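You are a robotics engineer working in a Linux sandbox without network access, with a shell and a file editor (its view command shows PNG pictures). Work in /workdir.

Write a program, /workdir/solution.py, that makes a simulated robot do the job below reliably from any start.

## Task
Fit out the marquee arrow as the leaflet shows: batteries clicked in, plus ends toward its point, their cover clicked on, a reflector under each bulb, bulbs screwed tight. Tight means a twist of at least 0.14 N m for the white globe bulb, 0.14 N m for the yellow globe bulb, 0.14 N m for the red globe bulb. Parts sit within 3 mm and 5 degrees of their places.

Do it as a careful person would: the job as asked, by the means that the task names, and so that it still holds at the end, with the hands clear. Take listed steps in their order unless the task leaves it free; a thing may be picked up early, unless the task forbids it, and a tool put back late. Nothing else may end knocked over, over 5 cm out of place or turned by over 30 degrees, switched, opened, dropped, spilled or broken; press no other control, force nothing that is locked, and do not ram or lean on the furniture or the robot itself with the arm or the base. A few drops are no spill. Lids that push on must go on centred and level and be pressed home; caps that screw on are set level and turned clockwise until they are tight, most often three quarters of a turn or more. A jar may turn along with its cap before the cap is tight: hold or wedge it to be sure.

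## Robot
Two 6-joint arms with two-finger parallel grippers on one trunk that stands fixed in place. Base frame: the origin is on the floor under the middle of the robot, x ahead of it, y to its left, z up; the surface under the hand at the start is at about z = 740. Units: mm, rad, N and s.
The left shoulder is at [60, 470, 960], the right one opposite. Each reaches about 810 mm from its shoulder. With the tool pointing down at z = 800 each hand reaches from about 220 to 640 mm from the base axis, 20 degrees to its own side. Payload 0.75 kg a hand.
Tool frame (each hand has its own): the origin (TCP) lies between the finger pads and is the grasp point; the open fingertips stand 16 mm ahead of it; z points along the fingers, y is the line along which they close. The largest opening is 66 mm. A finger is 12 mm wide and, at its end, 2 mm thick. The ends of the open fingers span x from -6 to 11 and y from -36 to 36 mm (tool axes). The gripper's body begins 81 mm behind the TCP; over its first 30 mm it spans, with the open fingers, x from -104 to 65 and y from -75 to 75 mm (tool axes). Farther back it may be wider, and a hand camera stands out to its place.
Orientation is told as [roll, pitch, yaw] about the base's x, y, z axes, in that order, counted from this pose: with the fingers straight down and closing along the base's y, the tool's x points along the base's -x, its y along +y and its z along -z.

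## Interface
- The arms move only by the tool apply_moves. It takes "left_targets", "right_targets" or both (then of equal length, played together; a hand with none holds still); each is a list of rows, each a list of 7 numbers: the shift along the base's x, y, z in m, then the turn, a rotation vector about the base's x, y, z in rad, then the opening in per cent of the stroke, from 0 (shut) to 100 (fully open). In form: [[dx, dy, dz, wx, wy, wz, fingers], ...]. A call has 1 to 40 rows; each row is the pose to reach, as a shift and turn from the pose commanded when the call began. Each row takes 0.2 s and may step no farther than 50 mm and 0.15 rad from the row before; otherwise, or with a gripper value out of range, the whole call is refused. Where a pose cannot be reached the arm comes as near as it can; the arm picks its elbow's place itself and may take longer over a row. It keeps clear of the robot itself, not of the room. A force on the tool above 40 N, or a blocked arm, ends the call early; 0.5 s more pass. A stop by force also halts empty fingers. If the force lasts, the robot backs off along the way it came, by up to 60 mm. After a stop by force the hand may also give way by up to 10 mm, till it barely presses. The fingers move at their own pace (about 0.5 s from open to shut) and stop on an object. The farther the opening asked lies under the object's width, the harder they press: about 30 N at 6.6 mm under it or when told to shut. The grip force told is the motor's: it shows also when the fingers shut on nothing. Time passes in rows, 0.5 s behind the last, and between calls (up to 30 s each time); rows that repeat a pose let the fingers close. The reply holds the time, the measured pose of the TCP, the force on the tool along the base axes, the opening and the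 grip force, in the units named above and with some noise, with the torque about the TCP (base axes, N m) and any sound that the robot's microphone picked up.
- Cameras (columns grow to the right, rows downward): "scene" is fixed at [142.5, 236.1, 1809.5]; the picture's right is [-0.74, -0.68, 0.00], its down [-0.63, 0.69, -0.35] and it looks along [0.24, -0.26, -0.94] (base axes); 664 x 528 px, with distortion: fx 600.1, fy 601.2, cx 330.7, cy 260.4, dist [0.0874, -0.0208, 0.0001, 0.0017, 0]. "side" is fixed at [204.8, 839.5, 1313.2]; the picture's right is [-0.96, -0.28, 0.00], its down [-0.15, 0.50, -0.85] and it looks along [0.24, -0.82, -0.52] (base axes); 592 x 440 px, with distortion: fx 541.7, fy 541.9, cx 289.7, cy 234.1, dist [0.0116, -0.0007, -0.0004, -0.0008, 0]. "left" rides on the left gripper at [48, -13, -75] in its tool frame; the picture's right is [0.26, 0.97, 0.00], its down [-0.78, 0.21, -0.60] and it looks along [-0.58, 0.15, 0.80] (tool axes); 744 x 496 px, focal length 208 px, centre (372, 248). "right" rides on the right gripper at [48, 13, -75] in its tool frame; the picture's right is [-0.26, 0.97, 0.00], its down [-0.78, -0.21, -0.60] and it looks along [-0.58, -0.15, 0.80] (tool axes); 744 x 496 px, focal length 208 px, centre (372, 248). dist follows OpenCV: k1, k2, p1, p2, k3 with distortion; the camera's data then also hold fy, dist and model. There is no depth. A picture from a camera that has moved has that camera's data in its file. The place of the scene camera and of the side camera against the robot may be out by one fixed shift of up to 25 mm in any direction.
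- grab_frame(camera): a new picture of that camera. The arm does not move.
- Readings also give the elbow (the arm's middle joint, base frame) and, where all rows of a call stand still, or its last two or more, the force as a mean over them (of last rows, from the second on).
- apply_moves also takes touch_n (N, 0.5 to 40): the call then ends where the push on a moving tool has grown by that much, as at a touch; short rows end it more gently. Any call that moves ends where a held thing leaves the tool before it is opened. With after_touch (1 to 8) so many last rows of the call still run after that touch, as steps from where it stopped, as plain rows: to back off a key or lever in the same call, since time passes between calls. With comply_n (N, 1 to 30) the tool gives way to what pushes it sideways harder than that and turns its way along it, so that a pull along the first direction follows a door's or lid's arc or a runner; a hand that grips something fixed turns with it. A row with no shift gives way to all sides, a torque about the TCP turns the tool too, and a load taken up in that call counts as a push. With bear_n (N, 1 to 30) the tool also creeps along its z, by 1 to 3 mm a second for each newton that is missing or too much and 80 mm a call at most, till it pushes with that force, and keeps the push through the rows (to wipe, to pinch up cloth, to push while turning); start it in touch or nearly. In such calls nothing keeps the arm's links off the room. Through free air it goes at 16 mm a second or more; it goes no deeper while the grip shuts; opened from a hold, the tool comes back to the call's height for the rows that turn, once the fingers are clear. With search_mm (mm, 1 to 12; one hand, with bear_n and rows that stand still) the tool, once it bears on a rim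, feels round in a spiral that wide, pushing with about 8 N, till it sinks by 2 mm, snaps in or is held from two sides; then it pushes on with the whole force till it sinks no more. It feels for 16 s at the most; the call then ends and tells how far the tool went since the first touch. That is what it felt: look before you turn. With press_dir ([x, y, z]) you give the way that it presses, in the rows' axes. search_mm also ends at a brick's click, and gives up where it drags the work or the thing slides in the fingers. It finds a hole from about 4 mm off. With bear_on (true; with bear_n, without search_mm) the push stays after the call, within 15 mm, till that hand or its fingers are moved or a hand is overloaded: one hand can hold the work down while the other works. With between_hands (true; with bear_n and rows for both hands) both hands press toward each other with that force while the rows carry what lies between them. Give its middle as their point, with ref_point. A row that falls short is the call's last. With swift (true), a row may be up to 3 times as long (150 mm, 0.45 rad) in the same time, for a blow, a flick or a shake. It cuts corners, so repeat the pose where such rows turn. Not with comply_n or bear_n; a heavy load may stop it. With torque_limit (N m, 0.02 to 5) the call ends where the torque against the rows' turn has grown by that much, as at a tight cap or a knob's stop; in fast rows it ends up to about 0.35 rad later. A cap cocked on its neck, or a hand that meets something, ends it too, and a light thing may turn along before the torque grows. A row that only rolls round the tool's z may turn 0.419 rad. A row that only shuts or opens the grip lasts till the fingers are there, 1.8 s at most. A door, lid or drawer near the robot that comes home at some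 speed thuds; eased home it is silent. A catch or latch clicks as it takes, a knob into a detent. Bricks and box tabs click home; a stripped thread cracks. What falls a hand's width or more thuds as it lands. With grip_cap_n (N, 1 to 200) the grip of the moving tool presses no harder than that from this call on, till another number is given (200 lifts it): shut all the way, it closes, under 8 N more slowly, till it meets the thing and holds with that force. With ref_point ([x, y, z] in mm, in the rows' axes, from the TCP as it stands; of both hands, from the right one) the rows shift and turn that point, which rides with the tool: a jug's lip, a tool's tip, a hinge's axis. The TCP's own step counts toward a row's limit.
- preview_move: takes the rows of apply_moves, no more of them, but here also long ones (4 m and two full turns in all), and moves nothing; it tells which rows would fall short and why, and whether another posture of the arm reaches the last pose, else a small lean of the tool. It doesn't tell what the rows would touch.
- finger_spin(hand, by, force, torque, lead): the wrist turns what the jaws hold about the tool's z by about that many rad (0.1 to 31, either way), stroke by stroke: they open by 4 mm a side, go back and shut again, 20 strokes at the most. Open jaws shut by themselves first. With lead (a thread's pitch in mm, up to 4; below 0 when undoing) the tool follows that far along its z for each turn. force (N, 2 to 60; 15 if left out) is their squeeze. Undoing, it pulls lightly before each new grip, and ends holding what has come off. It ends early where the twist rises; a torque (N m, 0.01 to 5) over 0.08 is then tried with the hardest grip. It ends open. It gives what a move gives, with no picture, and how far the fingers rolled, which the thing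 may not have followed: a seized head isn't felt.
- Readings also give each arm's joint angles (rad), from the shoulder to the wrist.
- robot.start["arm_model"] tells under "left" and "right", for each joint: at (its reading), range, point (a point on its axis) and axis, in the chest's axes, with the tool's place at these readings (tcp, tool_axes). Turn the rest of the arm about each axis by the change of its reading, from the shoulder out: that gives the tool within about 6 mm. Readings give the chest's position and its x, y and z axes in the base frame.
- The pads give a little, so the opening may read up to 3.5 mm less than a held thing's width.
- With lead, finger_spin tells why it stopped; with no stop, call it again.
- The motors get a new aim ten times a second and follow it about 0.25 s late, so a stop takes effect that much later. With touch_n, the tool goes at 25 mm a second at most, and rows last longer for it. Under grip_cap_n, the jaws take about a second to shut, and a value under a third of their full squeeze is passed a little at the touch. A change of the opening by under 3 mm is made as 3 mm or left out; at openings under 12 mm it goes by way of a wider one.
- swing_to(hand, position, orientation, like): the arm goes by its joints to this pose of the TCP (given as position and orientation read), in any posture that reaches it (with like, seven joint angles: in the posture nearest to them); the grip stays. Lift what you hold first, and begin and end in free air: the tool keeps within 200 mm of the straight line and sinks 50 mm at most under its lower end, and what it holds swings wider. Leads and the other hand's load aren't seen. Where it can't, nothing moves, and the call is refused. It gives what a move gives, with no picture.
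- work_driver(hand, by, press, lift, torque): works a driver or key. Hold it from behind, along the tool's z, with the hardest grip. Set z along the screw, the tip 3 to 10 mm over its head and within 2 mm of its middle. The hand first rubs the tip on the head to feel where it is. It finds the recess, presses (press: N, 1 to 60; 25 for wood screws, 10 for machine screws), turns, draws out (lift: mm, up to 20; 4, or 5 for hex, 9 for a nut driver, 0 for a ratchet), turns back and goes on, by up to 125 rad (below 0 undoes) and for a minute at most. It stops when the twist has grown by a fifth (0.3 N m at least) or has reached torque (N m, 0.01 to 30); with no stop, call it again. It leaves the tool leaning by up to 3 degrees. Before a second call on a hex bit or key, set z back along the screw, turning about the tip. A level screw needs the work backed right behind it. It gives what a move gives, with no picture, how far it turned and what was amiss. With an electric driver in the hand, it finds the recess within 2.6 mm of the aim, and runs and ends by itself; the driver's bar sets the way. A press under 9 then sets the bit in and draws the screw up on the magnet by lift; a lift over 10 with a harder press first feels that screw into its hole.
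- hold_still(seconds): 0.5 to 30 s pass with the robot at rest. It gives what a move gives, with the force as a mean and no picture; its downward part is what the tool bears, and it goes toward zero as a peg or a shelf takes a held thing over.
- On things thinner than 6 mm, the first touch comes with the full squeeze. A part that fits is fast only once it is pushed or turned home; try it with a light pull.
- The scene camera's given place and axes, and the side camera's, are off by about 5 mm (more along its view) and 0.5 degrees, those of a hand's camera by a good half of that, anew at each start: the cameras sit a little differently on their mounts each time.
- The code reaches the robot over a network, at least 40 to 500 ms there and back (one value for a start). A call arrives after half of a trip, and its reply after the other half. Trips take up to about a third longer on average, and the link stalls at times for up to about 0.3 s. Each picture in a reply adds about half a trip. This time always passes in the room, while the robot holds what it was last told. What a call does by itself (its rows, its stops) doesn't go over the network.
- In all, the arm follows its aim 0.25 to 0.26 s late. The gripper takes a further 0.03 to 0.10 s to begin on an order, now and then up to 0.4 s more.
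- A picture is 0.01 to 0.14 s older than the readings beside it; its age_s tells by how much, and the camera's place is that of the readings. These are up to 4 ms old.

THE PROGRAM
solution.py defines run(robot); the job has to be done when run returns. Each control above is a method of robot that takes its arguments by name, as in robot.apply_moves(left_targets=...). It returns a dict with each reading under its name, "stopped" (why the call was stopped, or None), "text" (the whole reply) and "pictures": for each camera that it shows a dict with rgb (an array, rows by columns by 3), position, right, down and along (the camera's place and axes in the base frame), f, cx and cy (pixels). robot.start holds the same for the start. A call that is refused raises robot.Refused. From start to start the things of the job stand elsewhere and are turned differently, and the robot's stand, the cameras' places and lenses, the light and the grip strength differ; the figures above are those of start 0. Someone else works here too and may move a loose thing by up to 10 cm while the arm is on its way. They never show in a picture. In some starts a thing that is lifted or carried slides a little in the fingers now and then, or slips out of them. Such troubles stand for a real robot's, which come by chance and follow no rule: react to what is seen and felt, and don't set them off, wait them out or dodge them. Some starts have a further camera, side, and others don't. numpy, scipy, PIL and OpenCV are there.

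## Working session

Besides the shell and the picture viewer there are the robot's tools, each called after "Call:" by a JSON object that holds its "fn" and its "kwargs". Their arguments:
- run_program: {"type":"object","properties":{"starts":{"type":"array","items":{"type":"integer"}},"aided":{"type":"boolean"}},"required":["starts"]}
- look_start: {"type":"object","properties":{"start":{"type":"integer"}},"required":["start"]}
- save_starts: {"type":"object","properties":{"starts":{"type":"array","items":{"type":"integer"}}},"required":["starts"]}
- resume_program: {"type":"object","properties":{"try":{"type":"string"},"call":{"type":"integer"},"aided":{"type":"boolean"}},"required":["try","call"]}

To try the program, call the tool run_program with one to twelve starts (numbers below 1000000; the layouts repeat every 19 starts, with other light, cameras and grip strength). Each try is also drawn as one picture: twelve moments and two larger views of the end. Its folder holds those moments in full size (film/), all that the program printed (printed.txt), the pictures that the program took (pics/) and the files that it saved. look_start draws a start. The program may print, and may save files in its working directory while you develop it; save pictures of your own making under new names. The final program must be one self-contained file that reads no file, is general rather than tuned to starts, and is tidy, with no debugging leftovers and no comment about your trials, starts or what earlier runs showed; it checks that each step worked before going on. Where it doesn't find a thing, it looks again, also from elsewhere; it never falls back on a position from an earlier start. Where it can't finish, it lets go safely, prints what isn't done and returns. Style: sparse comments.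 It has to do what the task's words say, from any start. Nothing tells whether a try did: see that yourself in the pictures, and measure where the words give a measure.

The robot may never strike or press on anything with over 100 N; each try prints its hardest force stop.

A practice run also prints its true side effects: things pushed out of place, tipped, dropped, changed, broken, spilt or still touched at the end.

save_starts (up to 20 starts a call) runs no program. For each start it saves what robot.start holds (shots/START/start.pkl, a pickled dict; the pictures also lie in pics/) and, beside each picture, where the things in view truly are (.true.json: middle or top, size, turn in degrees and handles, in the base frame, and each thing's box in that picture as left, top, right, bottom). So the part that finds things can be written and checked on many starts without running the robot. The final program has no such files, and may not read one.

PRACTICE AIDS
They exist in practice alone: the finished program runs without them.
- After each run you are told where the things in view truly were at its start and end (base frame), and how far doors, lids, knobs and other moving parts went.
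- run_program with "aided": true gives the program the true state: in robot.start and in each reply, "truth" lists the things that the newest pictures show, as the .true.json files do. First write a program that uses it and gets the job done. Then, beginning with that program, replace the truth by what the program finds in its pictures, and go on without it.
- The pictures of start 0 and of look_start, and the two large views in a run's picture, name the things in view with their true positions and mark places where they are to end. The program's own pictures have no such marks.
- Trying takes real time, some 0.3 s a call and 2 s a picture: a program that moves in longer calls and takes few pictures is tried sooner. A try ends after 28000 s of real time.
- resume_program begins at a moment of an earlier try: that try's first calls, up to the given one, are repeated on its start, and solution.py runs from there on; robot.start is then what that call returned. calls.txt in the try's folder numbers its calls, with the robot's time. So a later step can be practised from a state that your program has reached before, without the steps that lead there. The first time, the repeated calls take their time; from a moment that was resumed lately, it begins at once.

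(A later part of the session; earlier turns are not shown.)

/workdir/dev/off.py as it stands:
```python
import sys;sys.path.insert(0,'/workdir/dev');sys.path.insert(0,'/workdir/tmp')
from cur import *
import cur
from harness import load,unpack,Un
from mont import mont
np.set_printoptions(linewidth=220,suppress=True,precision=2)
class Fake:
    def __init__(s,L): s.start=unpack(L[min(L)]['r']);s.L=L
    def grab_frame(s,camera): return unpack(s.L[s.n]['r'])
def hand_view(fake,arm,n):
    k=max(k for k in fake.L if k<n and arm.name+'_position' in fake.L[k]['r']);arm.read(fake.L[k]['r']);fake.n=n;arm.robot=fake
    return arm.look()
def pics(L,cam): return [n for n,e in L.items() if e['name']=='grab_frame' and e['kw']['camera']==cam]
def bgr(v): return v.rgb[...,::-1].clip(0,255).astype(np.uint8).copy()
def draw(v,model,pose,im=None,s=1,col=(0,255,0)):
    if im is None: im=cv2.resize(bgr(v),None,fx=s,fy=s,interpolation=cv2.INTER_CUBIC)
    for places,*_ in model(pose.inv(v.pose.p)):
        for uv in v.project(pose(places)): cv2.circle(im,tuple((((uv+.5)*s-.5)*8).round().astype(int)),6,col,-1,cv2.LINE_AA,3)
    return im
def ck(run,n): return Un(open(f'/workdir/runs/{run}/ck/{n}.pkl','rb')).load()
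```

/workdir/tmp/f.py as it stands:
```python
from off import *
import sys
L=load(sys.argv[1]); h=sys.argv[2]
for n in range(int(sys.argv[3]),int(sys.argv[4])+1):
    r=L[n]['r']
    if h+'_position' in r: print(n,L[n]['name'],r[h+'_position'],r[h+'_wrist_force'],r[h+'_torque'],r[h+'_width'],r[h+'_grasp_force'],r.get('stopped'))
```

```bash
cd /workdir; cat src/b_see.py src/e_survey.py
```

```text
# ----------------------------------------------------------------- cameras

FINGER_EDGES = np.array([[[-2.8, 0.33, 12.55], [-23.94, 6.14, -45.87]],
                         [[8.1, 2.52, 15.19], [14.56, 16.15, -16.82]],
                         [[7.0, 0.12, 15.86], [0.52, 0.0, 15.6]],
                         [[-19.12, 7.75, -60.96], [-19.16, 7.74, -69.96]],
                         [[18.63, 27.05, -60.08], [18.54, 27.14, -66.04]]])
FINGER_HULLS = [[[8, 0, 16], [8, 2.4, 16], [-1.6, 0, 16], [-1.6, 2.4, 16], [18.8, 5.5, -38],
                 [18.8, 25, -38], [-26.5, 6.5, -53], [-26.5, 27, -53], [-24, 7, -59], [18, 7, -59]],
                [[x, y, z] for y in (6, 28) for x, z in
                 ((19, -37), (24.5, -43), (26.5, -49), (26, -54.5), (23, -58.5), (18.6, -60), (0, -50))],
                [[x, y, z] for x in (-19.2, 18.7) for y in (7.6, 27.2) for z in (-57, -72)]]

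FEATURES = {'red': (1, -2, 1), 'green': (-1, 2, -1), 'wood': (1, 0, -1), 'silver': (-1.1, 0.1, 1.2), 'sheen': (-0.8, 0.3, 1.1),
            'bright': (0.3, 0.4, 0.3), 'dark': (-0.3, -0.4, -0.3)}


def strength(rgb, feature):
    """A colour, or a step in colour, as a number; the feature 'any' counts every difference."""
    if feature == 'any':
        colour = rgb - rgb.mean(-1, keepdims=True)
        return np.sqrt((rgb ** 2).mean(-1) + 4 * (colour ** 2).sum(-1))
    return rgb @ np.float32(FEATURES[feature])


def sample(image, uv):
    uv = np.asarray(uv, np.float32)
    count, width = uv.size // 2, int(uv.size ** 0.5) + 1
    square = np.resize(uv, (count // width + 1, width, 2))
    values = cv2.remap(image, square, None, cv2.INTER_LINEAR, borderMode=cv2.BORDER_REPLICATE)
    return values.reshape((-1,) + image.shape[2:])[:count].reshape(uv.shape[:-1] + image.shape[2:])


class View:
    """One picture with its camera."""

    def __init__(self, picture):
        self.rgb = picture['rgb'].astype(np.float32)
        self.focal = vec(picture['f'], picture.get('fy', picture['f']))
        self.centre = vec(picture['cx'] - 0.5, picture['cy'])
        self.dist = picture.get('dist')
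        u, _, v = np.linalg.svd(np.c_[picture['right'], picture['down'], picture['along']])
        self.pose = Pose(picture['position'], u @ v)
        self.arm = None

    def project(self, points, pose=None):
        pose = pose or self.pose
        local = (np.asarray(points, float) - pose.p) @ pose.R
        xy = local[..., :2] / np.maximum(local[..., 2:], 1.0)
        if self.dist is not None:
            k1, k2, p1, p2, k3 = self.dist
            x, y = xy[..., 0], xy[..., 1]
            r = np.minimum(x * x + y * y, 2)
            g = 1 + r * (k1 + r * (k2 + r * k3))
            xy = np.stack([x * g + 2 * p1 * x * y + p2 * (r + 2 * x * x),
                           y * g + 2 * p2 * x * y + p1 * (r + 2 * y * y)], -1)
        return np.clip(xy * self.focal + self.centre, -9999, 9999)

    @cached_property
    def hidden(self):
        """Pixels at the picture's border or behind the fingers."""
        mask = np.ones(self.rgb.shape[:2], np.uint8)
        mask[3:-3, 3:-3] = 0
        if self.arm:
            mask[465:] = 1
            for side in (1, -1):
                for hull in FINGER_HULLS:
                    points = (np.array(hull) + [0, self.width / 2, 0]) * [1, side, 1]
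                    uv = self.project(points, self.arm.mount).round().astype(np.int32)
                    cv2.fillConvexPoly(mask, cv2.convexHull(uv), 1)
        return cv2.dilate(mask, np.ones((5, 5), np.uint8))

    def within(self, frame):
        """The same picture, with its camera given in another frame."""
        view = copy.copy(self)
        view.pose = frame.inv * self.pose
        return view

    def past(self, part):
        """The same picture, with what a part in the hand covers hidden."""
        view = copy.copy(self)
        view.hidden = self.hidden.copy()
        uv = self.project(part.surface, self.arm.mount)
        cv2.fillConvexPoly(view.hidden, cv2.convexHull(uv.round().astype(np.int32)), 1)
        return view

    def sees(self, points):
        return sample(self.hidden, self.project(points)) == 0

    @cached_property
    def gradients(self):
        smooth = cv2.GaussianBlur(self.rgb, (0, 0), 1.1)
        return [cv2.Sobel(smooth, -1, *order, ksize=1) for order in ((1, 0), (0, 1))]

    def edginess(self, points, tangents, outward, feature):
        """How much each point lies on such an edge, from -1 to 1; 0 where it is hidden."""
        uv = self.project(points)
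        normals = unit(self.project(points + 0.1 * tangents) - uv)[..., ::-1] * [1, -1]
        normals *= np.sign(((self.project(points + 0.1 * outward) - uv) * normals).sum(-1, keepdims=True))
        across, down = (sample(gradient, uv) for gradient in self.gradients)
        fall = strength(-across * normals[..., :1] - down * normals[..., 1:], feature)
        slant = strength(across * normals[..., 1:] - down * normals[..., :1], feature)
        return np.tanh((fall - np.abs(slant)) / 16) * (sample(self.hidden, uv) == 0)


# ------------------------------------------------------------ edge fitting

def segment(a, b, outward, count, feature):
    """Edge points: (places, tangents, outward directions, the feature that is higher inside)."""
    a, b = np.asarray(a, float), np.asarray(b, float)
    places = a + np.linspace(0, 1, count)[:, None] * (b - a)
    return places, np.tile(unit(b - a), (count, 1)), np.tile(outward, (count, 1)).astype(float), feature


def arc(centre, radius, angles, feature, outward=1.0, upward=0.0):
    radial = np.c_[np.cos(angles), np.sin(angles), np.zeros(len(angles))]
    return centre + radius * radial, np.cross(UP, radial), outward * radial + upward * UP, feature


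def search_edges(view, feature, uv, normals, reach):
    """The strongest falling step of a feature along each normal: offset and strength."""
    steps = np.arange(-reach - 1, reach + 1.01, 0.5)
    along = normals[:, ::-1] * [1, -1]
    line = uv[:, None] + steps[:, None] * normals[:, None]
    profile = sum(sample(view.rgb, line + k * along[:, None]) for k in (-1, 0, 1)) / 3
    slope = strength(cv2.GaussianBlur(profile[:, :-2] - profile[:, 2:], (5, 1), 1.0), feature)
    steps = steps[1:-1]
    best = np.argmax((slope * (1 - 0.5 * (steps / reach) ** 2))[:, 1:-1], 1) + 1
    a, b, c = (slope[np.arange(len(best)), best + k] for k in (-1, 0, 1))
    offset = steps[best] + 0.5 * np.clip(0.5 * (a - c) / np.minimum(a - 2 * b + c, -1e-6), -1, 1)
    return offset, b * ((b >= a) & (b >= c))


class Fit:
    """A model's pose from its edges in some pictures, held near a prior pose by spread."""

    def __init__(self, views, model, prior, spread, reaches=(8, 5, 3, 2), start=None, masked=True):
        self.pose, self.score, self.count, self.info = start or prior, 0.0, 0, np.zeros((6, 6))
        spread = np.asarray(spread, float)
        self.stiffness = np.linalg.inv(spread) if spread.ndim == 2 else np.diag(1 / spread ** 2)
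        for reach in reaches:
            edges = [self.measure(view, model, reach, masked) for view in views]
            self.total = sum(total for _, total in edges)
            found = [(view, points) for view, (points, _) in zip(views, edges) if len(points)]
            if sum(len(points) for _, points in found) < 6:
                self.score, self.count = 0.0, 0
                return
            for scale in (reach / 2, reach / 4, max(reach / 6, 0.35)):
                misfit = self.step(found, prior, scale)
            self.count = int((np.abs(misfit) < 0.8).sum())
            self.score = self.count / self.total

    def measure(self, view, model, reach, masked):
        """Rows of model place, picture place and picture normal; and how many were looked for."""
        found, total = [np.zeros((0, 7))], 0
        for places, tangents, outward, feature in model(self.pose.inv(view.pose.p)):
            world = self.pose(places)
            uv = view.project(world)
            along = unit(view.project(self.pose(places + 0.1 * tangents)) - uv)
            normals = along[:, ::-1] * [1, -1]
            normals *= np.sign(((view.project(self.pose(places + 0.1 * outward)) - uv) * normals).sum(1))[:, None]
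            seen = view.sees(world) if masked else ((uv > 4) & (uv < vec(*view.rgb.shape[1::-1]) - 5)).all(1)
            if not seen.any():
                continue
            total += int(seen.sum())
            places, uv, normals = places[seen], uv[seen], normals[seen]
            offset, steepness = search_edges(view, feature, uv, normals, reach)
            targets = uv + offset[:, None] * normals
            good = steepness > 4
            if masked:
                good &= sample(view.hidden, targets) == 0
            found.append(np.c_[places, targets, normals][good])
        return np.vstack(found), total

    def step(self, found, prior, scale):
        misfit, J = [], []
        for view, points in found:
            world, targets, normals = self.pose(points[:, :3]), points[:, 3:5], points[:, 5:]
            uv = view.project(world)
            slopes = np.stack([((view.project(world + 0.01 * e) - uv) * normals).sum(1) for e in np.eye(3)], 1) / 0.01
            misfit.append(((uv - targets) * normals).sum(1))
            J.append(np.c_[slopes, np.cross(world - self.pose.p, slopes)])
        misfit, J = np.concatenate(misfit), np.vstack(J)
        weights = 1 / (1 + (misfit / scale) ** 2) ** 2 / max(0.6, scale) ** 2
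        self.info = J.T @ (weights[:, None] * J)
        pull = J.T @ (weights * misfit) + self.stiffness @ self.pose.minus(prior)
        change = -np.linalg.solve(self.info + self.stiffness, pull)
        self.pose = self.pose.nudged(change)
        return misfit + J @ change

    @property
    def doubt(self):
        return np.sqrt(np.diag(np.linalg.inv(self.info + self.stiffness)))


def finger_model(width):
    outward = [[-1, 0, 0], [1, 1, 0], [0, 0, 1], [-1, 0, 0], [1, 1, 0]]
    edges = []
    for side in (vec(1, 1, 1), vec(1, -1, 1)):
        for ends, out, count in zip(FINGER_EDGES + [0, width / 2, 0], outward, (14, 12, 4, 6, 4)):
            edges.append(segment(*(ends * side), side * out, count, 'dark'))
    return lambda eye: edges


# --------------------------------------------------------------- the arrow

OUTLINE = np.array([[-190, -46.9], [15.2, -46.9], [15.2, -114.75], [190, 0],
                    [15.2, 114.75], [15.2, 46.9], [-190, 46.9]])
ARROW_FOOT, WALL, WALL_TOP, FLOOR = TABLE + 2, 2.7, 19.9, 3.3
SOCKETS = np.array([[-67.9, 0, 0], [2.15, 0, 0], [56.2, 44.95, 0], [56.2, -44.95, 0], [112.2, 0, 0]])
BULBS = ('white', 'white', 'yellow', 'yellow', 'red')
SOCKET_RADIUS, SOCKET_TOP = 9.35, 21.8
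HOLDER = vec(-138, 0, 0)
SLOT_PITCH = 18.2


def walls():
    for a, b in zip(OUTLINE, np.roll(OUTLINE, -1, 0)):
        along = unit(np.r_[b - a, 0])
        yield np.r_[a, 0], np.r_[b, 0], along, np.cross(along, UP)


def tube_edges(eye, foot, radius, height, feature, count=9):
    """Outline of an upright cylinder."""
    facing = heading(eye - foot)
    half = math.acos(min(1, radius / norm((eye - foot)[:2])))
    return [arc(foot, radius, facing + half * np.linspace(-0.85, 0.85, count), feature),
            arc(foot + height * UP, radius, facing + math.pi + (math.pi - half) * np.linspace(-0.9, 0.9, count), feature)]


def in_sight(points, eye, balls):
    """Which points the eye sees past some balls, each given as x, y, z and radius."""
    centres = balls[:, :3] - eye
    depth = unit(points - eye) @ centres.T
    crossed = (centres ** 2).sum(1) - depth ** 2 < (balls[:, 3] + 0.5) ** 2
    return ~(crossed & (depth > 0) & (depth < np.linalg.norm(points - eye, axis=-1)[..., None])).any(-1)


def visible(edge, eye, balls):
    seen = in_sight(edge[0], eye, balls)
    return *(column[seen] for column in edge[:3]), edge[3]


def arrow_model(fitted=()):
    """Outline of the red walls and of the sockets, as far as no fitted part hides them."""
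    balls = np.vstack([np.zeros((0, 4))] + [Part(kind, Bench.seat(kind, k)).balls for kind, k in fitted])

    def edges(eye):
        parts = []
        for a, b, along, out in walls():
            ahead = (eye - a) @ out
            a, b, count = a + 6 * along, b - 6 * along, int(norm(b - a) / 6)
            outer = UP * (0 if ahead > 0 else WALL_TOP)
            inner = UP * (FLOOR if ahead < -WALL else WALL_TOP) - WALL * out
            parts += [segment(a + outer, b + outer, out, count, 'red'), segment(a + inner, b + inner, -out, count, 'red')]
        parts = [visible(merged(parts)[0], eye, balls)]
        for k, socket in enumerate(SOCKETS):
            hidden = (('reflector', k) in fitted) + ((BULBS[k], k) in fitted)
            parts += tube_edges(eye, socket + FLOOR * UP, SOCKET_RADIUS, SOCKET_TOP - FLOOR, 'dark', 6)[hidden:]
        return merged(parts)
    return edges


def merged(parts):
    features = sorted({part[3] for part in parts})
    return [(*(np.vstack([part[k] for part in parts if part[3] == feature]) for k in range(3)), feature)
            for feature in features]


# -------------------------------------------------------------- the survey

PIXEL = 2.0
GRID = np.stack(np.meshgrid(np.arange(60, 900, PIXEL), np.arange(-760, 760, PIXEL), indexing='ij'), -1)


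def lifted(xy, z):
    xy = np.asarray(xy, float)
    return np.concatenate([xy, np.full(xy.shape[:-1] + (1,), z)], -1)


def from_above(view, z):
    """The picture laid on a level plane, and where it is valid."""
    uv = view.project(lifted(GRID, z))
    ahead = (lifted(GRID, z) - view.pose.p) @ view.pose.R[:, 2] > 1
    return sample(view.rgb, uv), (sample(view.hidden, uv) == 0) & ahead


def stencil(layers, yaw, radius):
    """A filter that takes a weighted mean over each of some regions: (weight, test of x and y)."""
    steps = np.arange(-int(radius / PIXEL), int(radius / PIXEL) + 1) * PIXEL
    x, y = np.meshgrid(steps, steps, indexing='ij')
    x, y = x * math.cos(yaw) + y * math.sin(yaw), y * math.cos(yaw) - x * math.sin(yaw)
    return np.float32(sum(weight * test(x, y) / test(x, y).sum() for weight, test in layers))


def match(terms, yaws, radius):
    """The best score over yaws, at each place, of (map, layers) terms; and that yaw."""
    best, turn = np.full(GRID.shape[:2], -9, np.float32), np.zeros(GRID.shape[:2])
    for yaw in yaws:
        score = sum(cv2.filter2D(np.float32(image), -1, stencil(layers, yaw, radius), borderType=cv2.BORDER_CONSTANT)
                    for image, layers in terms)
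        turn[score > best] = yaw
        best = np.maximum(best, score)
    return best, turn


def peaks(score, turn, z, least, apart, most):
    score, found = score.copy(), []
    while len(found) < most and score.max() > least:
        k = np.unravel_index(np.argmax(score), score.shape)
        found.append((float(score[k]), flat(*GRID[k], turn[k], z)))
        score[np.linalg.norm(GRID - GRID[k], axis=-1) < apart] = -9
    return found


def depth_inside(polygon, xy):
    """Distance from a polygon's edge, below zero outside."""
    xy = np.asarray(xy, float)[..., :2]
    nearest, inside = np.full(xy.shape[:-1], np.inf), np.zeros(xy.shape[:-1], bool)
    for a, b in zip(polygon[:, :2], np.roll(polygon[:, :2], -1, 0)):
        d, e = xy - a, b - a
        t = np.clip(d @ e / (e @ e), 0, 1)
        nearest = np.minimum(nearest, np.hypot(d[..., 0] - t * e[0], d[..., 1] - t * e[1]))
        crosses = (a[1] > xy[..., 1]) != (b[1] > xy[..., 1])
        inside ^= crosses & ((d[..., 0] * e[1] - d[..., 1] * e[0]) * e[1] < 0)
    return np.where(inside, nearest, -nearest)


def find_arrow(view, fitted=(), spread=(8, 8, 15, 0.01, 0.01, 0.05)):
    """The arrow's pose as this view has it, or None."""
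    image, valid = from_above(view, ARROW_FOOT + 12)
    red = np.clip(strength(image, 'red') / (image.mean(-1) + 20) * 4 - 0.3, 0, 1) * valid
    red = cv2.GaussianBlur(red, (0, 0), 1.5)
    steps = np.arange(-210, 211, 1.0)
    depth = np.float32(depth_inside(OUTLINE, np.stack(np.meshgrid(steps, steps, indexing='ij'), -1)))

    def band(low, high):
        return lambda x, y: np.abs(sample(depth, np.stack([y, x], -1) + 210) - (low + high) / 2) < (high - low) / 2

    layers = [(1, band(-2, 5)), (-1, band(14, 30))]
    found = peaks(*match([(red, layers)], np.radians(np.arange(0, 360, 3)), 205), ARROW_FOOT, 0.08, 60, 2)
    fits = [Fit([view], arrow_model(fitted), pose, spread, (6, 4, 3, 2)) for _, pose in found]
    return max((fit for fit in fits if fit.score > 0.35), key=lambda fit: fit.count, default=None)


# Colours against the table's grey: ranges of log(red / green), log(blue / green), log(brightness).
COLOURS = {'red': ((0.7, 9), (-0.8, 0.4), (-1.5, 0.6)),
           'yellow': ((0.02, 0.38), (-9, -0.7), (-1.0, 0.7)),
           'white': ((-0.09, 0.06), (-0.06, 0.14), (0.2, 9)),
           'silver': ((-0.1, 0.03), (0.015, 0.16), (-0.15, 9)),
           'paper': ((-0.09, 0.09), (-0.08, 0.14), (0.3, 9)),
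           'cloth': ((0.36, 0.9), (-9, -0.45), (-1.6, 0.4)),
           'green': ((-9, -0.2), (-0.7, 0), (-1.5, 0.5)),
           'dark': ((-0.25, 0.12), (-0.12, 0.3), (-9, -0.65)),
           'wood': ((0.035, 0.35), (-0.5, -0.09), (-1.0, 0.6)),
           'rack': ((0.13, 0.35), (-0.5, -0.12), (-1.0, -0.15))}
TRAYS = {'left': (160, 115), 'right': (140, 115)}
TRAY_FLOOR, TRAY_RIM, RACK_TOP = TABLE + 4, TABLE + 13, TABLE + 19


def share(rgb, grey, colour):
    """How well each pixel has a colour, from 0 to 1."""
    rgb = (rgb + 2) / (grey + 2)
    values = np.log(rgb[..., 0] / rgb[..., 1]), np.log(rgb[..., 2] / rgb[..., 1]), np.log(rgb.mean(-1))
    result = 1.0
    for value, (low, high), soft in zip(values, COLOURS[colour], (0.04, 0.05, 0.16)):
        result = result * np.clip(np.minimum(value - low, high - value) / soft + 0.5, 0, 1)
    return result


def box(half_x, half_y, x0=0.0):
    return lambda x, y: (np.abs(x - x0) <= half_x) & (np.abs(y) <= half_y)


def frame(half_x, half_y, low, high, x0=0.0):
    return lambda x, y: box(half_x + high, half_y + high, x0)(x, y) & ~box(half_x + low, half_y + low, x0)(x, y)


def ring(low, high):
    return lambda x, y: (np.hypot(x, y) >= low) & (np.hypot(x, y) <= high)


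def rectangle(half_x, half_y, x0=0.0):
    return np.array([[x0 + sx * half_x, sy * half_y, 0] for sx, sy in ((-1, -1), (1, -1), (1, 1), (-1, 1))], float)


def tray_model(half):
    def edges(eye):
        corners, parts = rectangle(*half), []
        for a, b in zip(corners, np.roll(corners, -1, 0)):
            out = np.cross(unit(b - a), UP)
            z = UP * (0 if (eye - a) @ out > 0 else TRAY_RIM - TABLE)
            parts.append(segment(a + z, b + z, out, 30, 'wood'))
        return merged(parts)
    return edges


class Survey:
    """Finds things in a picture from above, by colour and shape."""

    def __init__(self, view, bare):
        """bare: points of the table on which nothing lies."""
        bare = bare[view.sees(bare)] if view.sees(bare).any() else bare
        self.view, self.grey, self.planes = view, np.median(sample(view.rgb, view.project(bare)), 0), {}

    def colour(self, name, z):
        if z not in self.planes:
            self.planes[z] = from_above(self.view, z)
        image, valid = self.planes[z]
        return share(image, self.grey, name) * valid

    def tray(self, name):
        half = TRAYS[name]
        terms = [(self.colour('wood', TRAY_FLOOR + 2), [(1, frame(*half, -30, -2)), (-1, frame(*half, 4, 24))]),
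                 (self.colour('rack', RACK_TOP), [(0.7 if name == 'right' else -0.7, box(66, 96, 45))])]
        found = peaks(*match(terms, np.radians(np.arange(0, 360, 4)), 230), TABLE, 0.35, 100, 1)
        return found and Fit([self.view], tray_model(half), found[0][1], [5, 5, 0.1, 1e-3, 1e-3, 0.04], (5, 3, 2)).pose

    def clutter(self):
        """Where the leaflet's board or a cloth stands or hides the table."""
        image = np.uint8(self.colour('paper', TABLE) + self.colour('cloth', TABLE) > 0.5)
        outlines, _ = cv2.findContours(cv2.morphologyEx(image, cv2.MORPH_OPEN, np.ones((3, 3), np.uint8)),
                                       cv2.RETR_EXTERNAL, cv2.CHAIN_APPROX_SIMPLE)
        image[:] = 0
        for outline in outlines:
            if cv2.contourArea(outline) * PIXEL ** 2 > 70 ** 2:
                cv2.fillConvexPoly(image, cv2.convexHull(outline), 1)
        return image

    def things(self, kind):
        """Scores and rough poses of loose parts of a kind, the likeliest first."""
        yaws, z = [0.0], TABLE + 12
        white = self.colour('white', z)
        if kind == 'battery':
            yaws = np.radians(np.arange(0, 360, 10))
            green = self.colour('green', z)
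            terms = [(green, [(0.8, box(14, 4, -8)), (-1, frame(17, 7, 3, 9, -8))]),
                     (white, [(0.3, box(5, 4, 16)), (-0.6, frame(25, 7, 4, 14))])]
        elif kind == 'cover':
            yaws = np.radians(np.arange(0, 180, 6))
            terms = [(self.colour('dark', z), [(1, box(30, 26)), (-1.2, frame(32, 28, 5, 14))]),
                     (white, [(-0.6, frame(32, 28, 5, 14))])]
        elif kind == 'reflector':
            silver = np.maximum(white, self.colour('silver', z))
            terms = [(silver, [(1, ring(13, 22)), (-0.4, ring(0, 6)), (-0.8, ring(29, 36))])]
        else:
            found = []
            for z in (TABLE + 21, TABLE + 43):
                terms = [(self.colour(kind, z), [(0.6, ring(0, 7)), (0.4, ring(8, 16)), (-1, ring(24, 32))])]
                found += peaks(*match(terms, yaws, 34), z, 0.4, 30, 5)
            return sorted(found, key=lambda f: -f[0])
        return peaks(*match(terms, yaws, 64), z, 0.35, 25, 8)
```

```bash
cd /workdir; cat tt; cat trc; for s in 25 29 18; do echo "=== $s"; ./tt 029_start$s 8 2 | cut -c1-190; done
```

```text
#!/bin/bash
# tt RUN [lines before]
sed 's/\.0\([],]\)/\1/g; s/  */ /g; s/\[ /[/g; s/ \]/]/g; s/; the commanded pose is now the measured one//' /workdir/runs/$1/trace.txt | grep -v -E "listed|checkpoint trouble" | grep -B${2:-6} -A${3:-0} TROUBLE | cut -c1-${W:-170}
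#!/bin/bash
# tr RUN [tail lines]
cat /workdir/runs/$1*/trace.txt | sed 's/\.0\([],]\)/\1/g; s/  */ /g; s/\[ /[/g; s/ \]/]/g' | cut -c1-${W:-230} | tail -${2:-1000}
=== 25
[288] checkpoint ('red', 4)
[288] route [[428.37, 30.37, 0.07], [358.37, -19.63, -0.85]] left (array([-1.8 , 45.55, 25.]), 2.0000888986069337e-06) 19 19
[291] arrow [-0.42 0.07 0.02 -0.2 0.12 0.44] 0.757 112
[294] pinch 2.7 [-0.06 0.06 -0.2] TRUE [432, 30, 752] y4 t0
[295] raise 6 2.22 [0.8 -2.6 -13.8]
[296] raise 8 3.72 [0.5 -1.4 -13.7]
[297] stopped: stopped in row 13 (left hand): the held thing left the tool
[297] slid 8 [14.17 19.91 19.67 -0.02 -0.01 0.31] [0. -0.4 0.] [0.02 -0.03 0.05] 0
[302] TROUBLE the fingers do not open
[305] scene arrow (array([394.9 , 7.59, -0.35]), 0.6143617021276596) had [384.17 -8.88 -0.53] TRUE [399, 6, 752] y-21 t0
[305] trays [-0.03 -0.88 0.01] [0.02 0.11 0.]
--
[374] turn 5.74 5.73 [0.28 0.11 -2.95] [-2.4 -2.6 3.4] [-0.07 -0.14 0.09] 38.4
[380] arrow [0.15 0.13 -0.17 0.35 -0.52 2.35] 0.788 178
[380] regrip [-0.05 -0. 4.21] 0.917 33 TRUE [462, -118, 785] y-57 t0
[385] turn 5.74 5.73 [-0.54 -0.42 -3.06] [-7.2 -7.3 2.] [0.07 -0.09 0.13] 37.2
[391] arrow [-0.17 0.18 -0.27 0.81 -0.64 1.18] 0.781 189
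[391] regrip [0.05 0.04 1.55] 0.861 31 TRUE [462, -118, 782] y-25 t0
[394] stopped: stopped in row 15 (right hand): the held thing left the tool
[394] turn 5.74 4.88 [8.29 -11.34 -1.2] [1.6 -0.4 -0.7] [0. 0.08 0.] 0
[396] TROUBLE stopped in row 15 (right hand): the held thing left the tool
[399] scene arrow (array([370.75, -27.69, -0.7]), 0.5459459459459459) had [375.15 -42.04 -0.73] TRUE [375, -29, 752] y-40 t0
[399] trays [-0.56 1.7 -0.01] [2.08 -0.61 -0.01]
--
[605] turn 5.74 1.69 [-0.21 -0.71 -2.28] [-1.6 -1.6 0.2] [0.09 -0.09 -0.29] 37.1
[611] tighten [-0.39 -0.16 0.09 0.23 0.2 0.21 0.39] 0.1 -1.16
[615] arrow [0.21 0.2 -0.06 -0.42 -1.12 -0.89] 0.758 141
[615] seated white 1 [0.15 -0.1 0.58 0.03 0.01 -0.] 0.833 30 TRUE [369, -41, 781] y-77 t0
[615] checkpoint ('white', 0)
[617] scene arrow (array([363.56, -38.45, -0.76]), 0.5373563218390804) had [363.88 -39.73 -0.77] TRUE [367, -40, 752] y-44 t0
[617] trays [0.03 -0.34 0.] [-1.19 -0.08 0.]
[623] globe [398.06 -67.17 756.85] from [0.17 12.24 -1.65] 0.306 11 TRUE [369, -41, 781] y-77 t0
[623] TROUBLE the white is not where it was seen
[626] scene arrow (array([363.5 , -38.42, -0.76]), 0.5603448275862069) had [363.56 -38.45 -0.76] TRUE [367, -40, 752] y-44 t0
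[626] trays [0.1 -0.57 0.] [-0.03 0.02 -0.]
[627] scene arrow (array([363.53, -38.36, -0.76]), 0.5862068965517241) had [363.5 -38.42 -0.76] TRUE [367, -40, 752] y-44 t0
[627] trays [0.1 0.06 -0.] [-0.03 -0. 0.]
[634] globe [680.6 220.92 768.92] from [-2.41 -23.5 10.42] 0.333 12 TRUE [369, -41, 781] y-77 t0
[634] TROUBLE the white is not where it was seen
[637] scene arrow (array([363.55, -38.41, -0.76]), 0.5689655172413793) had [363.53 -38.36 -0.76] TRUE [367, -40, 752] y-44 t0
[637] trays [-0.24 -0.54 0.] [0.01 -0.04 -0.]
=== 29
[317] held [8.22 -0.07 23.53] [-0.3 0.01 -0.95] moved [0.23 -0.02 -0.34 1.28 4.8 -0.44] 0.891 41
[317] arrow [0.26 -0.14 0.12 -1.05 1.33 -1.19] 0.668 145
[321] peck 0 [0.48 0.02 14.98] [-5.3 7.4 0.4]
[322] set [-0.06 -0.08 1.48] [-3.1 5.2 3.]
[326] arrow [-0.44 0.28 0.17 -0.6 0.75 0.77] 0.781 203
[326] seated reflector 0 [-0.49 0.07 -0.33 1.46 2.18 -0.] 0.889 64 TRUE [460, 12, 753] y133 t0
[326] checkpoint ('reflector', 1)
[328] inspect reflector [519.25 357.13 739.] [0. 0. 1.] from [7.5 -8.75 -5.] 0 0 TRUE [530, 428, 752] y90 t0
[328] TROUBLE the reflector is not where it was seen
[331] scene arrow (array([525.68, 27.42, 0.22]), 0.7625) had [525.75 27.45 0.22] TRUE [527, 27, 752] y13 t0
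[331] trays [-1.12 0. 0.] [-0.07 -0.02 0.]
--
[780] slid 6 [-7.24 -7.41 8. -0.01 -0.01 -0.03] [-9.1 12.8 -4.2] [-0.41 0. -0.22] 2.9
[786] scene arrow (array([497.62, -2.15, -0.27]), 0.7342857142857143) had [499.16 -2.66 -0.25] TRUE [499, -2, 752] y-15 t0
[786] route [[497.62, -2.15, -0.27], [527.62, -2.15, -0], [517.62, -42.15, 0.26]] right (array([-65.34, -45.55, 25.]), 2.0000888986069337e-06) 13 13
[788] arrow [-0.22 0.82 -0.16 -0.43 0.45 -2.11] 0.687 92
[795] pinch 2.9 [-1.07 0.57 1.21] TRUE [499, -2, 752] y-15 t0
[796] raise 6 4.71 [-1.1 -2.2 -10.1]
[797] stopped: stopped in row 8 (right hand): the held thing left the tool
[797] slid 6 [-0.94 50.48 16.22 0. -0.01 -0.24] [-9.8 -11. 2.4] [0.04 -0.01 0.06] 0
[801] TROUBLE stopped in row 8 (right hand): the held thing left the tool
[804] scene arrow (array([520.4 , -2.06, -0.08]), 0.7011494252873564) had [529.71 -5.66 0.02] TRUE [522, -2, 752] y-5 t0
[804] trays [0.09 0.1 -0.] [-0.36 0.02 -0.]
--
[821] axis [-0.06 -0.01 -1.] 176.6 9.36
[823] globe [531.32 -148.29 753.55] from [-0.18 -0.15 -0.05] 0.917 33 TRUE [533, -149, 762] y88 t180
[823] axis [-0.01 -0.02 -1.] 178.7 13.5
[823] grasp [530.15 -150.5 757.79] slant 0.58 axis in hand [-0.55 -0.02 0.83] False
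[827] near [-0.17 0.19 -0.48] 0.778 42
[829] settled [0.06 -0.72 0.01]
[830] gripped 41.1 12.5 [1.21 -0.45 0.43]
[832] held [-6.15 0.64 9.23] [-0.79 0.49 0.38] moved [-5.74 1.94 4. 1045.61 -823.94 -1423.59] 0.262 11
[832] TROUBLE the white is not seen in the hand
[833] put down [444.7 -244.41 766.67] 0.92 [0.01 1. -0.06] 1 -3
[841] scene arrow (array([516.29, -25.41, 0.42]), 0.75) had [516.39 -25.38 0.42] TRUE [517, -26, 752] y24 t0
--
[1076] pinch 2.9 [1.63 -0.07 1.08] TRUE [579, 29, 752] y-76 t0
[1077] slid -1.5 [1.16 -4.53 0.01 -0.02 0.01 0.02] [-8. -11.5 6.9] [0.04 0.09 0.53] 3.1
[1083] scene arrow (array([577.53, 29.72, -1.33]), 0.7214076246334311) had [579.02 26.88 -1.36] TRUE [578, 29, 752] y-76 t0
[1083] route [[577.53, 29.72, -1.33], [577.53, 29.72, -1.59]] right (array([16.55, -102.34, 24.9]), 0.3000000000064664) 1 5
[1086] arrow [-0.87 0.21 0.33 -0.12 0.56 -2.14] 0.725 103
[1093] pinch 2.9 [3.11 -0.27 2.45] TRUE [577, 28, 752] y-76 t0
[1094] slid -1.5 [1.01 -4.04 -0.04 -0.02 0. 0.01] [-10. -16.4 7.7] [0.14 -0.1 0.51] 3.1
[1100] scene arrow (array([575.54, 29.1 , -1.34]), 0.6686217008797654) had [578.17 26.21 -1.37] TRUE [576, 28, 752] y-77 t0
[1100] TROUBLE the arrow cannot be slid where it is needed
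[1101] scene arrow (array([575.53, 29.17, -1.34]), 0.7038123167155426) had [575.54 29.1 -1.34] TRUE [576, 28, 752] y-77 t0
[1101] trays [0.63 -0.02 0.] [0.07 -0. -0.]
--
[1281] pinch 2.9 [4.04 -1.52 2.51] TRUE [571, 24, 752] y-77 t0
[1282] slid -1.5 [1.37 -4.23 -0.13 -0.02 0. 0.01] [-7. -13.4 7.1] [0.02 0.04 0.56] 3.1
[1288] scene arrow (array([570.75, 25.29, -1.34]), 0.6862170087976539) had [572.51 23.44 -1.39] TRUE [571, 24, 752] y-77 t0
[1288] route [[570.75, 25.29, -1.34], [570.75, 25.29, -1.6]] right (array([16.55, -102.34, 24.9]), 0.3000000000064664) 1 5
[1291] arrow [-0.66 0.17 0.15 -0.44 0.34 -1.69] 0.762 109
[1298] pinch 2.9 [1.93 -1.3 2.13] TRUE [570, 23, 752] y-77 t0
[1299] slid -1.5 [1.14 -4.13 0.07 -0.01 -0. 0.01] [-4.4 -10. 4.2] [0.1 -0.12 0.54] 3.1
[1305] scene arrow (array([569.37, 23.97, -1.34]), 0.7624633431085044) had [571.53 21.75 -1.38] TRUE [570, 23, 752] y-77 t0
[1305] TROUBLE the arrow cannot be slid where it is needed
[1306] scene arrow (array([569.32, 23.79, -1.34]), 0.6950146627565983) had [569.37 23.97 -1.34] TRUE [570, 23, 752] y-77 t0
[1306] trays [-0.44 0.02 -0.] [-0.05 -0.02 0.]
=== 18
[245] held [-3.88 -0.01 21.29] [0.43 0. -0.9] moved [-0.04 0. -0.1 -5.35 9.5 -2.52] 0.867 39
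[245] arrow [0.11 -0.02 -0.09 1.25 0.18 -0.72] 0.776 149
[248] held [-3.86 0.05 21.32] [0.42 -0. -0.91] moved [0.02 0.06 0.03 -3.9 3.02 -1.83] 0.956 43
[248] arrow [-0. -0.09 -0.3 -0.04 0.82 0.42] 0.707 164
[250] held [-3.86 0.09 21.34] [0.42 -0.01 -0.91] moved [-0. 0.04 0.02 -3.9 0.79 -1.83] 0.911 41
[250] arrow [-0.02 0.26 0.03 0.86 0.27 0.29] 0.72 154
[254] peck 0 [-0.63 -0.08 13.18] [-1.6 4.1 3.]
[255] set [0.15 -0.81 4.75] [-0.6 -0.3 2.]
[255] TROUBLE the reflector sticks on its socket
[259] scene arrow (array([392.56, -35.67, -0.71]), 0.8248730964467005) had [392.53 -36.37 -0.71] TRUE [393, -33, 752] y-40 t0
[259] trays [0.45 -0.69 0.] [0.3 -0.11 0.]
--
[273] checkpoint ('reflector', 3)
[273] route [[392.3, -36.32, -0.71], [332.3, -56.32, -2.28]] right (array([16.55, -63.9 , 25.]), 2.0000888986069337e-06) 29 29
[277] arrow [0.68 -0.44 -0.03 -0.23 -0.14 -2.03] 0.701 136
[281] pinch 2.9 [-0.57 -0.3 -0.62] TRUE [393, -33, 752] y-40 t0
[282] raise 6 8.38 [2.2 3.2 -10.5]
[283] slid 6 [-1.38 3.15 10.7 0. -0.01 0.01] [-0.5 -3.7 -2.5] [-0.26 0.14 0.3] 2.9
[289] scene arrow (array([330.8 , -48.67, -2.25]), 0.6907216494845361) had [331.4 -52.4 -2.27] TRUE [331, -47, 752] y-128 t0
[291] inspect reflector [463.38 293.27 744.] [0. 0. 1.] from [-8.75 7.5 0.] 0 0 TRUE [425, 255, 752] y-144 t0
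[291] TROUBLE the reflector is not where it was seen
[294] scene arrow (array([330.8 , -48.63, -2.25]), 0.7164948453608248) had [330.8 -48.67 -2.25] TRUE [331, -47, 752] y-128 t0
[294] trays [-0.23 0.45 -0.01] [-0.14 -1.27 0.]
```

```bash
cd /workdir; ./py tmp/f.py 029_start25 left 294 303; W=170 ./trc 029_start29 | grep -E "route|TROUBLE|checkpoint|scene arrow" | sed -n 1,200p | cut -c1-170 | awk 'NR>18' | head -90
```

```text
294 apply_moves [425.6, 68.7, 766.8] [-2.5, 0.2, 3.5] [-0.06, -0.27, 0.08] 2.7 32.7 None
295 apply_moves [425.6, 69.9, 769.0] [0.8, -2.6, -13.8] [0.12, -0.23, 0.05] 2.7 32.8 None
296 apply_moves [426.3, 70.1, 770.5] [0.5, -1.4, -13.7] [0.31, -0.25, 0.02] 2.7 33.1 None
297 apply_moves [407.6, 24.6, 786.6] [0.0, -0.4, 0.0] [0.02, -0.03, 0.05] 0.0 25.4 stopped in row 13 (left hand): the held thing left the tool; the commanded pose is now the measured one
298 apply_moves [408.4, 25.6, 765.8] [-5.0, 7.4, 3.8] [0.03, 0.08, -0.1] 0.0 25.1 None
299 apply_moves [407.9, 26.6, 766.0] [-2.1, 2.5, 1.7] [0.07, 0.02, 0.02] 0.0 24.8 None
300 apply_moves [411.0, 28.0, 766.7] [-2.3, 3.2, -0.2] [-0.14, -0.12, 0.13] 7.8 0.0 None
301 apply_moves [411.0, 28.0, 766.7] [-1.5, 2.8, -0.6] [-0.15, -0.08, 0.15] 7.8 0.0 None
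302 apply_moves [411.0, 28.0, 766.7] [-1.7, 2.8, -0.7] [-0.14, -0.1, 0.16] 7.8 0.1 None
303 apply_moves [411.2, 28.4, 795.5] [1.7, -2.7, -3.4] [0.0, 0.09, 0.01] 12.1 0.0 None
[379] checkpoint ('reflector', 3)
[379] route [[525.76, 27.63, 0.22], [435.76, 47.63, -1.09], [425.76, 37.63, -1.22], [455.76, 17.63, -2.14]] left (array([-65.34, 45.55, 25.]), 2.0000888986069337e-06) 38 
[392] scene arrow (array([450.66, 30.46, -1.67]), 0.7010309278350515) had [450.39 30.51 -1.69] TRUE [452, 30, 752] y-96 t0
[412] checkpoint ('reflector', 4)
[412] route [[450.49, 30.03, -1.67], [450.49, 30.03, -2.06]] left (array([-1.8 , -45.55, 25.]), 2.0000888986069337e-06) 7 7
[425] scene arrow (array([453.61, 35.73, -2.03]), 0.6989528795811518) had [454.21 35.35 -2.05] TRUE [455, 35, 752] y-116 t0
[452] checkpoint ('red', 4)
[521] checkpoint ('yellow', 3)
[612] checkpoint ('yellow', 2)
[612] route [[443.72, 30.51, -2.05], [423.72, -29.49, -2.05]] left (array([-1.8 , -45.55, 25.]), 2.0000888986069337e-06) 8 8
[628] scene arrow (array([422.04, -28.29, -2.03]), 0.7445054945054945) had [423.98 -27.13 -2.04] TRUE [424, -28, 752] y-116 t0
[701] checkpoint ('white', 1)
[770] checkpoint ('white', 0)
[770] route [[413.39, -34.26, -2.08], [433.39, 25.74, -1.69], [423.39, 35.74, -1.3], [433.39, 45.74, -1.17], [443.39, 45.74, -1.03], [523.39, -4.26, 0.01], [513.39, -34.2
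[786] scene arrow (array([497.62, -2.15, -0.27]), 0.7342857142857143) had [499.16 -2.66 -0.25] TRUE [499, -2, 752] y-15 t0
[786] route [[497.62, -2.15, -0.27], [527.62, -2.15, -0], [517.62, -42.15, 0.26]] right (array([-65.34, -45.55, 25.]), 2.0000888986069337e-06) 13 13
[801] TROUBLE stopped in row 8 (right hand): the held thing left the tool; the commanded pose is now the measured one
[801] checkpoint trouble
[804] scene arrow (array([520.4 , -2.06, -0.08]), 0.7011494252873564) had [529.71 -5.66 0.02] TRUE [522, -2, 752] y-5 t0
[804] route [[520.4, -2.06, -0.08], [530.4, 7.94, 0.05], [510.4, -22.06, 0.44]] right (array([-32.08, -45.55, 26.67]), 0.3000000000064664) 12 12
[819] scene arrow (array([516.39, -25.38, 0.42]), 0.7040229885057471) had [515.75 -24.86 0.43] TRUE [517, -26, 752] y24 t0
[832] TROUBLE the white is not seen in the hand
[832] checkpoint trouble
[841] scene arrow (array([516.29, -25.41, 0.42]), 0.75) had [516.39 -25.38 0.42] TRUE [517, -26, 752] y24 t0
[919] checkpoint home
[919] route [[503.25, -41.83, 0.47], [573.25, 38.17, -1.5]] left (array([-188.65, 18. , 26.67]), 0.3000000000064664) 33 37
[932] scene arrow (array([579.93, 30.56, -1.2]), 0.7478005865102639) had [566.91 26.28 -1.28] TRUE [580, 29, 752] y-69 t0
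[932] route [[579.93, 30.56, -1.2], [579.93, 30.56, -1.6]] right (array([16.55, -96.61, 26.67]), 0.3000000000064664) 1 7
[947] scene arrow (array([579.28, 30.17, -1.2]), 0.7478005865102639) had [581.31 26.57 -1.25] TRUE [580, 29, 752] y-69 t0
[947] route [[579.28, 30.17, -1.2], [579.28, 30.17, -1.6]] right (array([16.55, -96.61, 26.67]), 0.3000000000064664) 1 7
[962] scene arrow (array([579.06, 29.87, -1.2]), 0.7390029325513197) had [581.23 25.43 -1.26] TRUE [580, 29, 752] y-69 t0
[962] route [[579.06, 29.87, -1.2], [579.06, 29.87, -1.6]] right (array([16.55, -96.61, 26.67]), 0.3000000000064664) 1 7
[977] scene arrow (array([578.49, 28.84, -1.2]), 0.7419354838709677) had [580.65 24.88 -1.25] TRUE [579, 28, 752] y-69 t0
[977] route [[578.49, 28.84, -1.2], [578.49, 28.84, -1.59]] right (array([16.55, -96.61, 26.67]), 0.3000000000064664) 1 7
[992] scene arrow (array([576.98, 27.78, -1.21]), 0.7419354838709677) had [578.93 24.74 -1.24] TRUE [578, 27, 752] y-69 t0
[992] route [[576.98, 27.78, -1.21], [576.98, 27.78, -1.6]] right (array([16.55, -96.61, 26.67]), 0.3000000000064664) 1 7
[1007] scene arrow (array([575.22, 27.64, -1.22]), 0.7771260997067448) had [578.65 23.07 -1.26] TRUE [576, 26, 752] y-70 t0
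[1007] route [[575.22, 27.64, -1.22], [575.22, 27.64, -1.62]] right (array([16.55, -96.61, 26.67]), 0.3000000000064664) 1 7
[1022] scene arrow (array([573.48, 26.58, -1.23]), 0.7624633431085044) had [577.07 23.16 -1.27] TRUE [574, 25, 752] y-70 t0
[1022] route [[573.48, 26.58, -1.23], [573.48, 26.58, -1.62]] right (array([16.55, -96.61, 26.67]), 0.3000000000064664) 1 7
[1037] scene arrow (array([572.85, 25.84, -1.22]), 0.7771260997067448) had [575.32 22.39 -1.27] TRUE [573, 25, 752] y-70 t0
[1037] route [[572.85, 25.84, -1.22], [572.85, 35.84, -1.62]] left (array([-175.04, -45.55, 26.98]), 0.5000000000036611) 2 8
[1049] scene arrow (array([575.81, 26.91, -1.28]), 0.7302052785923754) had [569.43 23.09 -1.32] TRUE [576, 26, 752] y-74 t0
[1049] route [[575.81, 26.91, -1.28], [575.81, 36.91, -1.55]] right (array([16.55, -102.34, 24.9]), 0.3000000000064664) 2 5
[1066] scene arrow (array([578.62, 30.42, -1.33]), 0.6627565982404692) had [580.33 24.51 -1.39] TRUE [579, 30, 752] y-76 t0
[1066] route [[578.62, 30.42, -1.33], [578.62, 30.42, -1.59]] right (array([16.55, -102.34, 24.9]), 0.3000000000064664) 1 5
[1083] scene arrow (array([577.53, 29.72, -1.33]), 0.7214076246334311) had [579.02 26.88 -1.36] TRUE [578, 29, 752] y-76 t0
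[1083] route [[577.53, 29.72, -1.33], [577.53, 29.72, -1.59]] right (array([16.55, -102.34, 24.9]), 0.3000000000064664) 1 5
[1100] scene arrow (array([575.54, 29.1 , -1.34]), 0.6686217008797654) had [578.17 26.21 -1.37] TRUE [576, 28, 752] y-77 t0
[1100] TROUBLE the arrow cannot be slid where it is needed
[1100] checkpoint trouble
[1101] scene arrow (array([575.53, 29.17, -1.34]), 0.7038123167155426) had [575.54 29.1 -1.34] TRUE [576, 28, 752] y-77 t0
[1101] route [[575.53, 29.17, -1.34], [575.53, 29.17, -1.6]] right (array([16.55, -102.34, 24.9]), 0.3000000000064664) 1 5
[1118] scene arrow (array([575.15, 28.2 , -1.33]), 0.7419354838709677) had [576.69 25.25 -1.38] TRUE [576, 27, 752] y-76 t0
[1118] route [[575.15, 28.2, -1.33], [575.15, 28.2, -1.6]] right (array([16.55, -102.34, 24.9]), 0.3000000000064664) 1 5
[1135] scene arrow (array([574.83, 27.89, -1.33]), 0.7008797653958945) had [575.91 24.69 -1.37] TRUE [575, 27, 752] y-76 t0
[1135] route [[574.83, 27.89, -1.33], [574.83, 27.89, -1.6]] right (array([16.55, -102.34, 24.9]), 0.3000000000064664) 1 5
[1152] scene arrow (array([574.55, 26.87, -1.33]), 0.6979472140762464) had [575.38 25.26 -1.37] TRUE [575, 26, 752] y-76 t0
[1152] route [[574.55, 26.87, -1.33], [574.55, 26.87, -1.59]] right (array([16.55, -102.34, 24.9]), 0.3000000000064664) 1 5
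[1169] scene arrow (array([573.75, 26.97, -1.34]), 0.7067448680351907) had [575.16 23.88 -1.37] TRUE [574, 26, 752] y-77 t0
[1169] route [[573.75, 26.97, -1.34], [573.75, 26.97, -1.6]] right (array([16.55, -102.34, 24.9]), 0.3000000000064664) 1 5
[1186] scene arrow (array([572.02, 27.29, -1.35]), 0.6891495601173021) had [573.13 23.85 -1.38] TRUE [573, 26, 752] y-77 t0
[1186] route [[572.02, 27.29, -1.35], [572.02, 27.29, -1.61]] right (array([16.55, -102.34, 24.9]), 0.3000000000064664) 1 5
[1203] scene arrow (array([572.02, 27.26, -1.35]), 0.718475073313783) had [572.93 23.84 -1.39] TRUE [573, 26, 752] y-77 t0
[1203] route [[572.02, 27.26, -1.35], [572.02, 27.26, -1.61]] right (array([16.55, -102.34, 24.9]), 0.3000000000064664) 1 5
[1220] scene arrow (array([571.94, 27.23, -1.35]), 0.7096774193548387) had [572.75 23.96 -1.39] TRUE [573, 26, 752] y-77 t0
[1220] route [[571.94, 27.23, -1.35], [571.94, 27.23, -1.61]] right (array([16.55, -102.34, 24.9]), 0.3000000000064664) 1 5
[1237] scene arrow (array([571.91, 27.48, -1.35]), 0.6891495601173021) had [572.77 23.02 -1.39] TRUE [573, 27, 752] y-77 t0
[1237] route [[571.91, 27.48, -1.35], [571.91, 27.48, -1.61]] right (array([16.55, -102.34, 24.9]), 0.3000000000064664) 1 5
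[1254] scene arrow (array([571.66, 27.24, -1.35]), 0.6832844574780058) had [572.99 23.57 -1.4] TRUE [572, 26, 752] y-77 t0
[1254] route [[571.66, 27.24, -1.35], [571.66, 27.24, -1.61]] right (array([16.55, -102.34, 24.9]), 0.3000000000064664) 1 5
[1271] scene arrow (array([571.63, 26.81, -1.35]), 0.7272727272727273) had [572.18 23.66 -1.39] TRUE [572, 26, 752] y-77 t0
[1271] route [[571.63, 26.81, -1.35], [571.63, 26.81, -1.61]] right (array([16.55, -102.34, 24.9]), 0.3000000000064664) 1 5
[1288] scene arrow (array([570.75, 25.29, -1.34]), 0.6862170087976539) had [572.51 23.44 -1.39] TRUE [571, 24, 752] y-77 t0
[1288] route [[570.75, 25.29, -1.34], [570.75, 25.29, -1.6]] right (array([16.55, -102.34, 24.9]), 0.3000000000064664) 1 5
[1305] scene arrow (array([569.37, 23.97, -1.34]), 0.7624633431085044) had [571.53 21.75 -1.38] TRUE [570, 23, 752] y-77 t0
[1305] TROUBLE the arrow cannot be slid where it is needed
[1305] checkpoint trouble
[1306] scene arrow (array([569.32, 23.79, -1.34]), 0.6950146627565983) had [569.37 23.97 -1.34] TRUE [570, 23, 752] y-77 t0
[1306] route [[569.32, 23.79, -1.34], [569.32, 33.79, -1.6]] right (array([16.55, -96.61, 26.67]), 0.3000000000064664) 2 5
[1321] scene arrow (array([570.03, 24.74, -1.36]), 0.7155425219941349) had [572.39 17.2 -1.44] TRUE [571, 24, 752] y-78 t0
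[1321] route [[570.03, 24.74, -1.36], [570.03, 34.74, -1.62]] right (array([16.55, -102.34, 24.9]), 0.3000000000064664) 2 5
[1338] scene arrow (array([568.2 , 27.64, -1.41]), 0.7214076246334311) had [573.11 22.35 -1.45] TRUE [569, 27, 752] y-81 t0
[1338] route [[568.2, 27.64, -1.41], [568.2, 37.64, -1.54]] left (array([29.62, -103.67, 26.67]), 0.3000000000064664) 3 3
[1353] scene arrow (array([561.79, 37.01, -1.54]), 0.8035190615835777) had [561.67 34.01 -1.55] TRUE [563, 37, 752] y-88 t0
```

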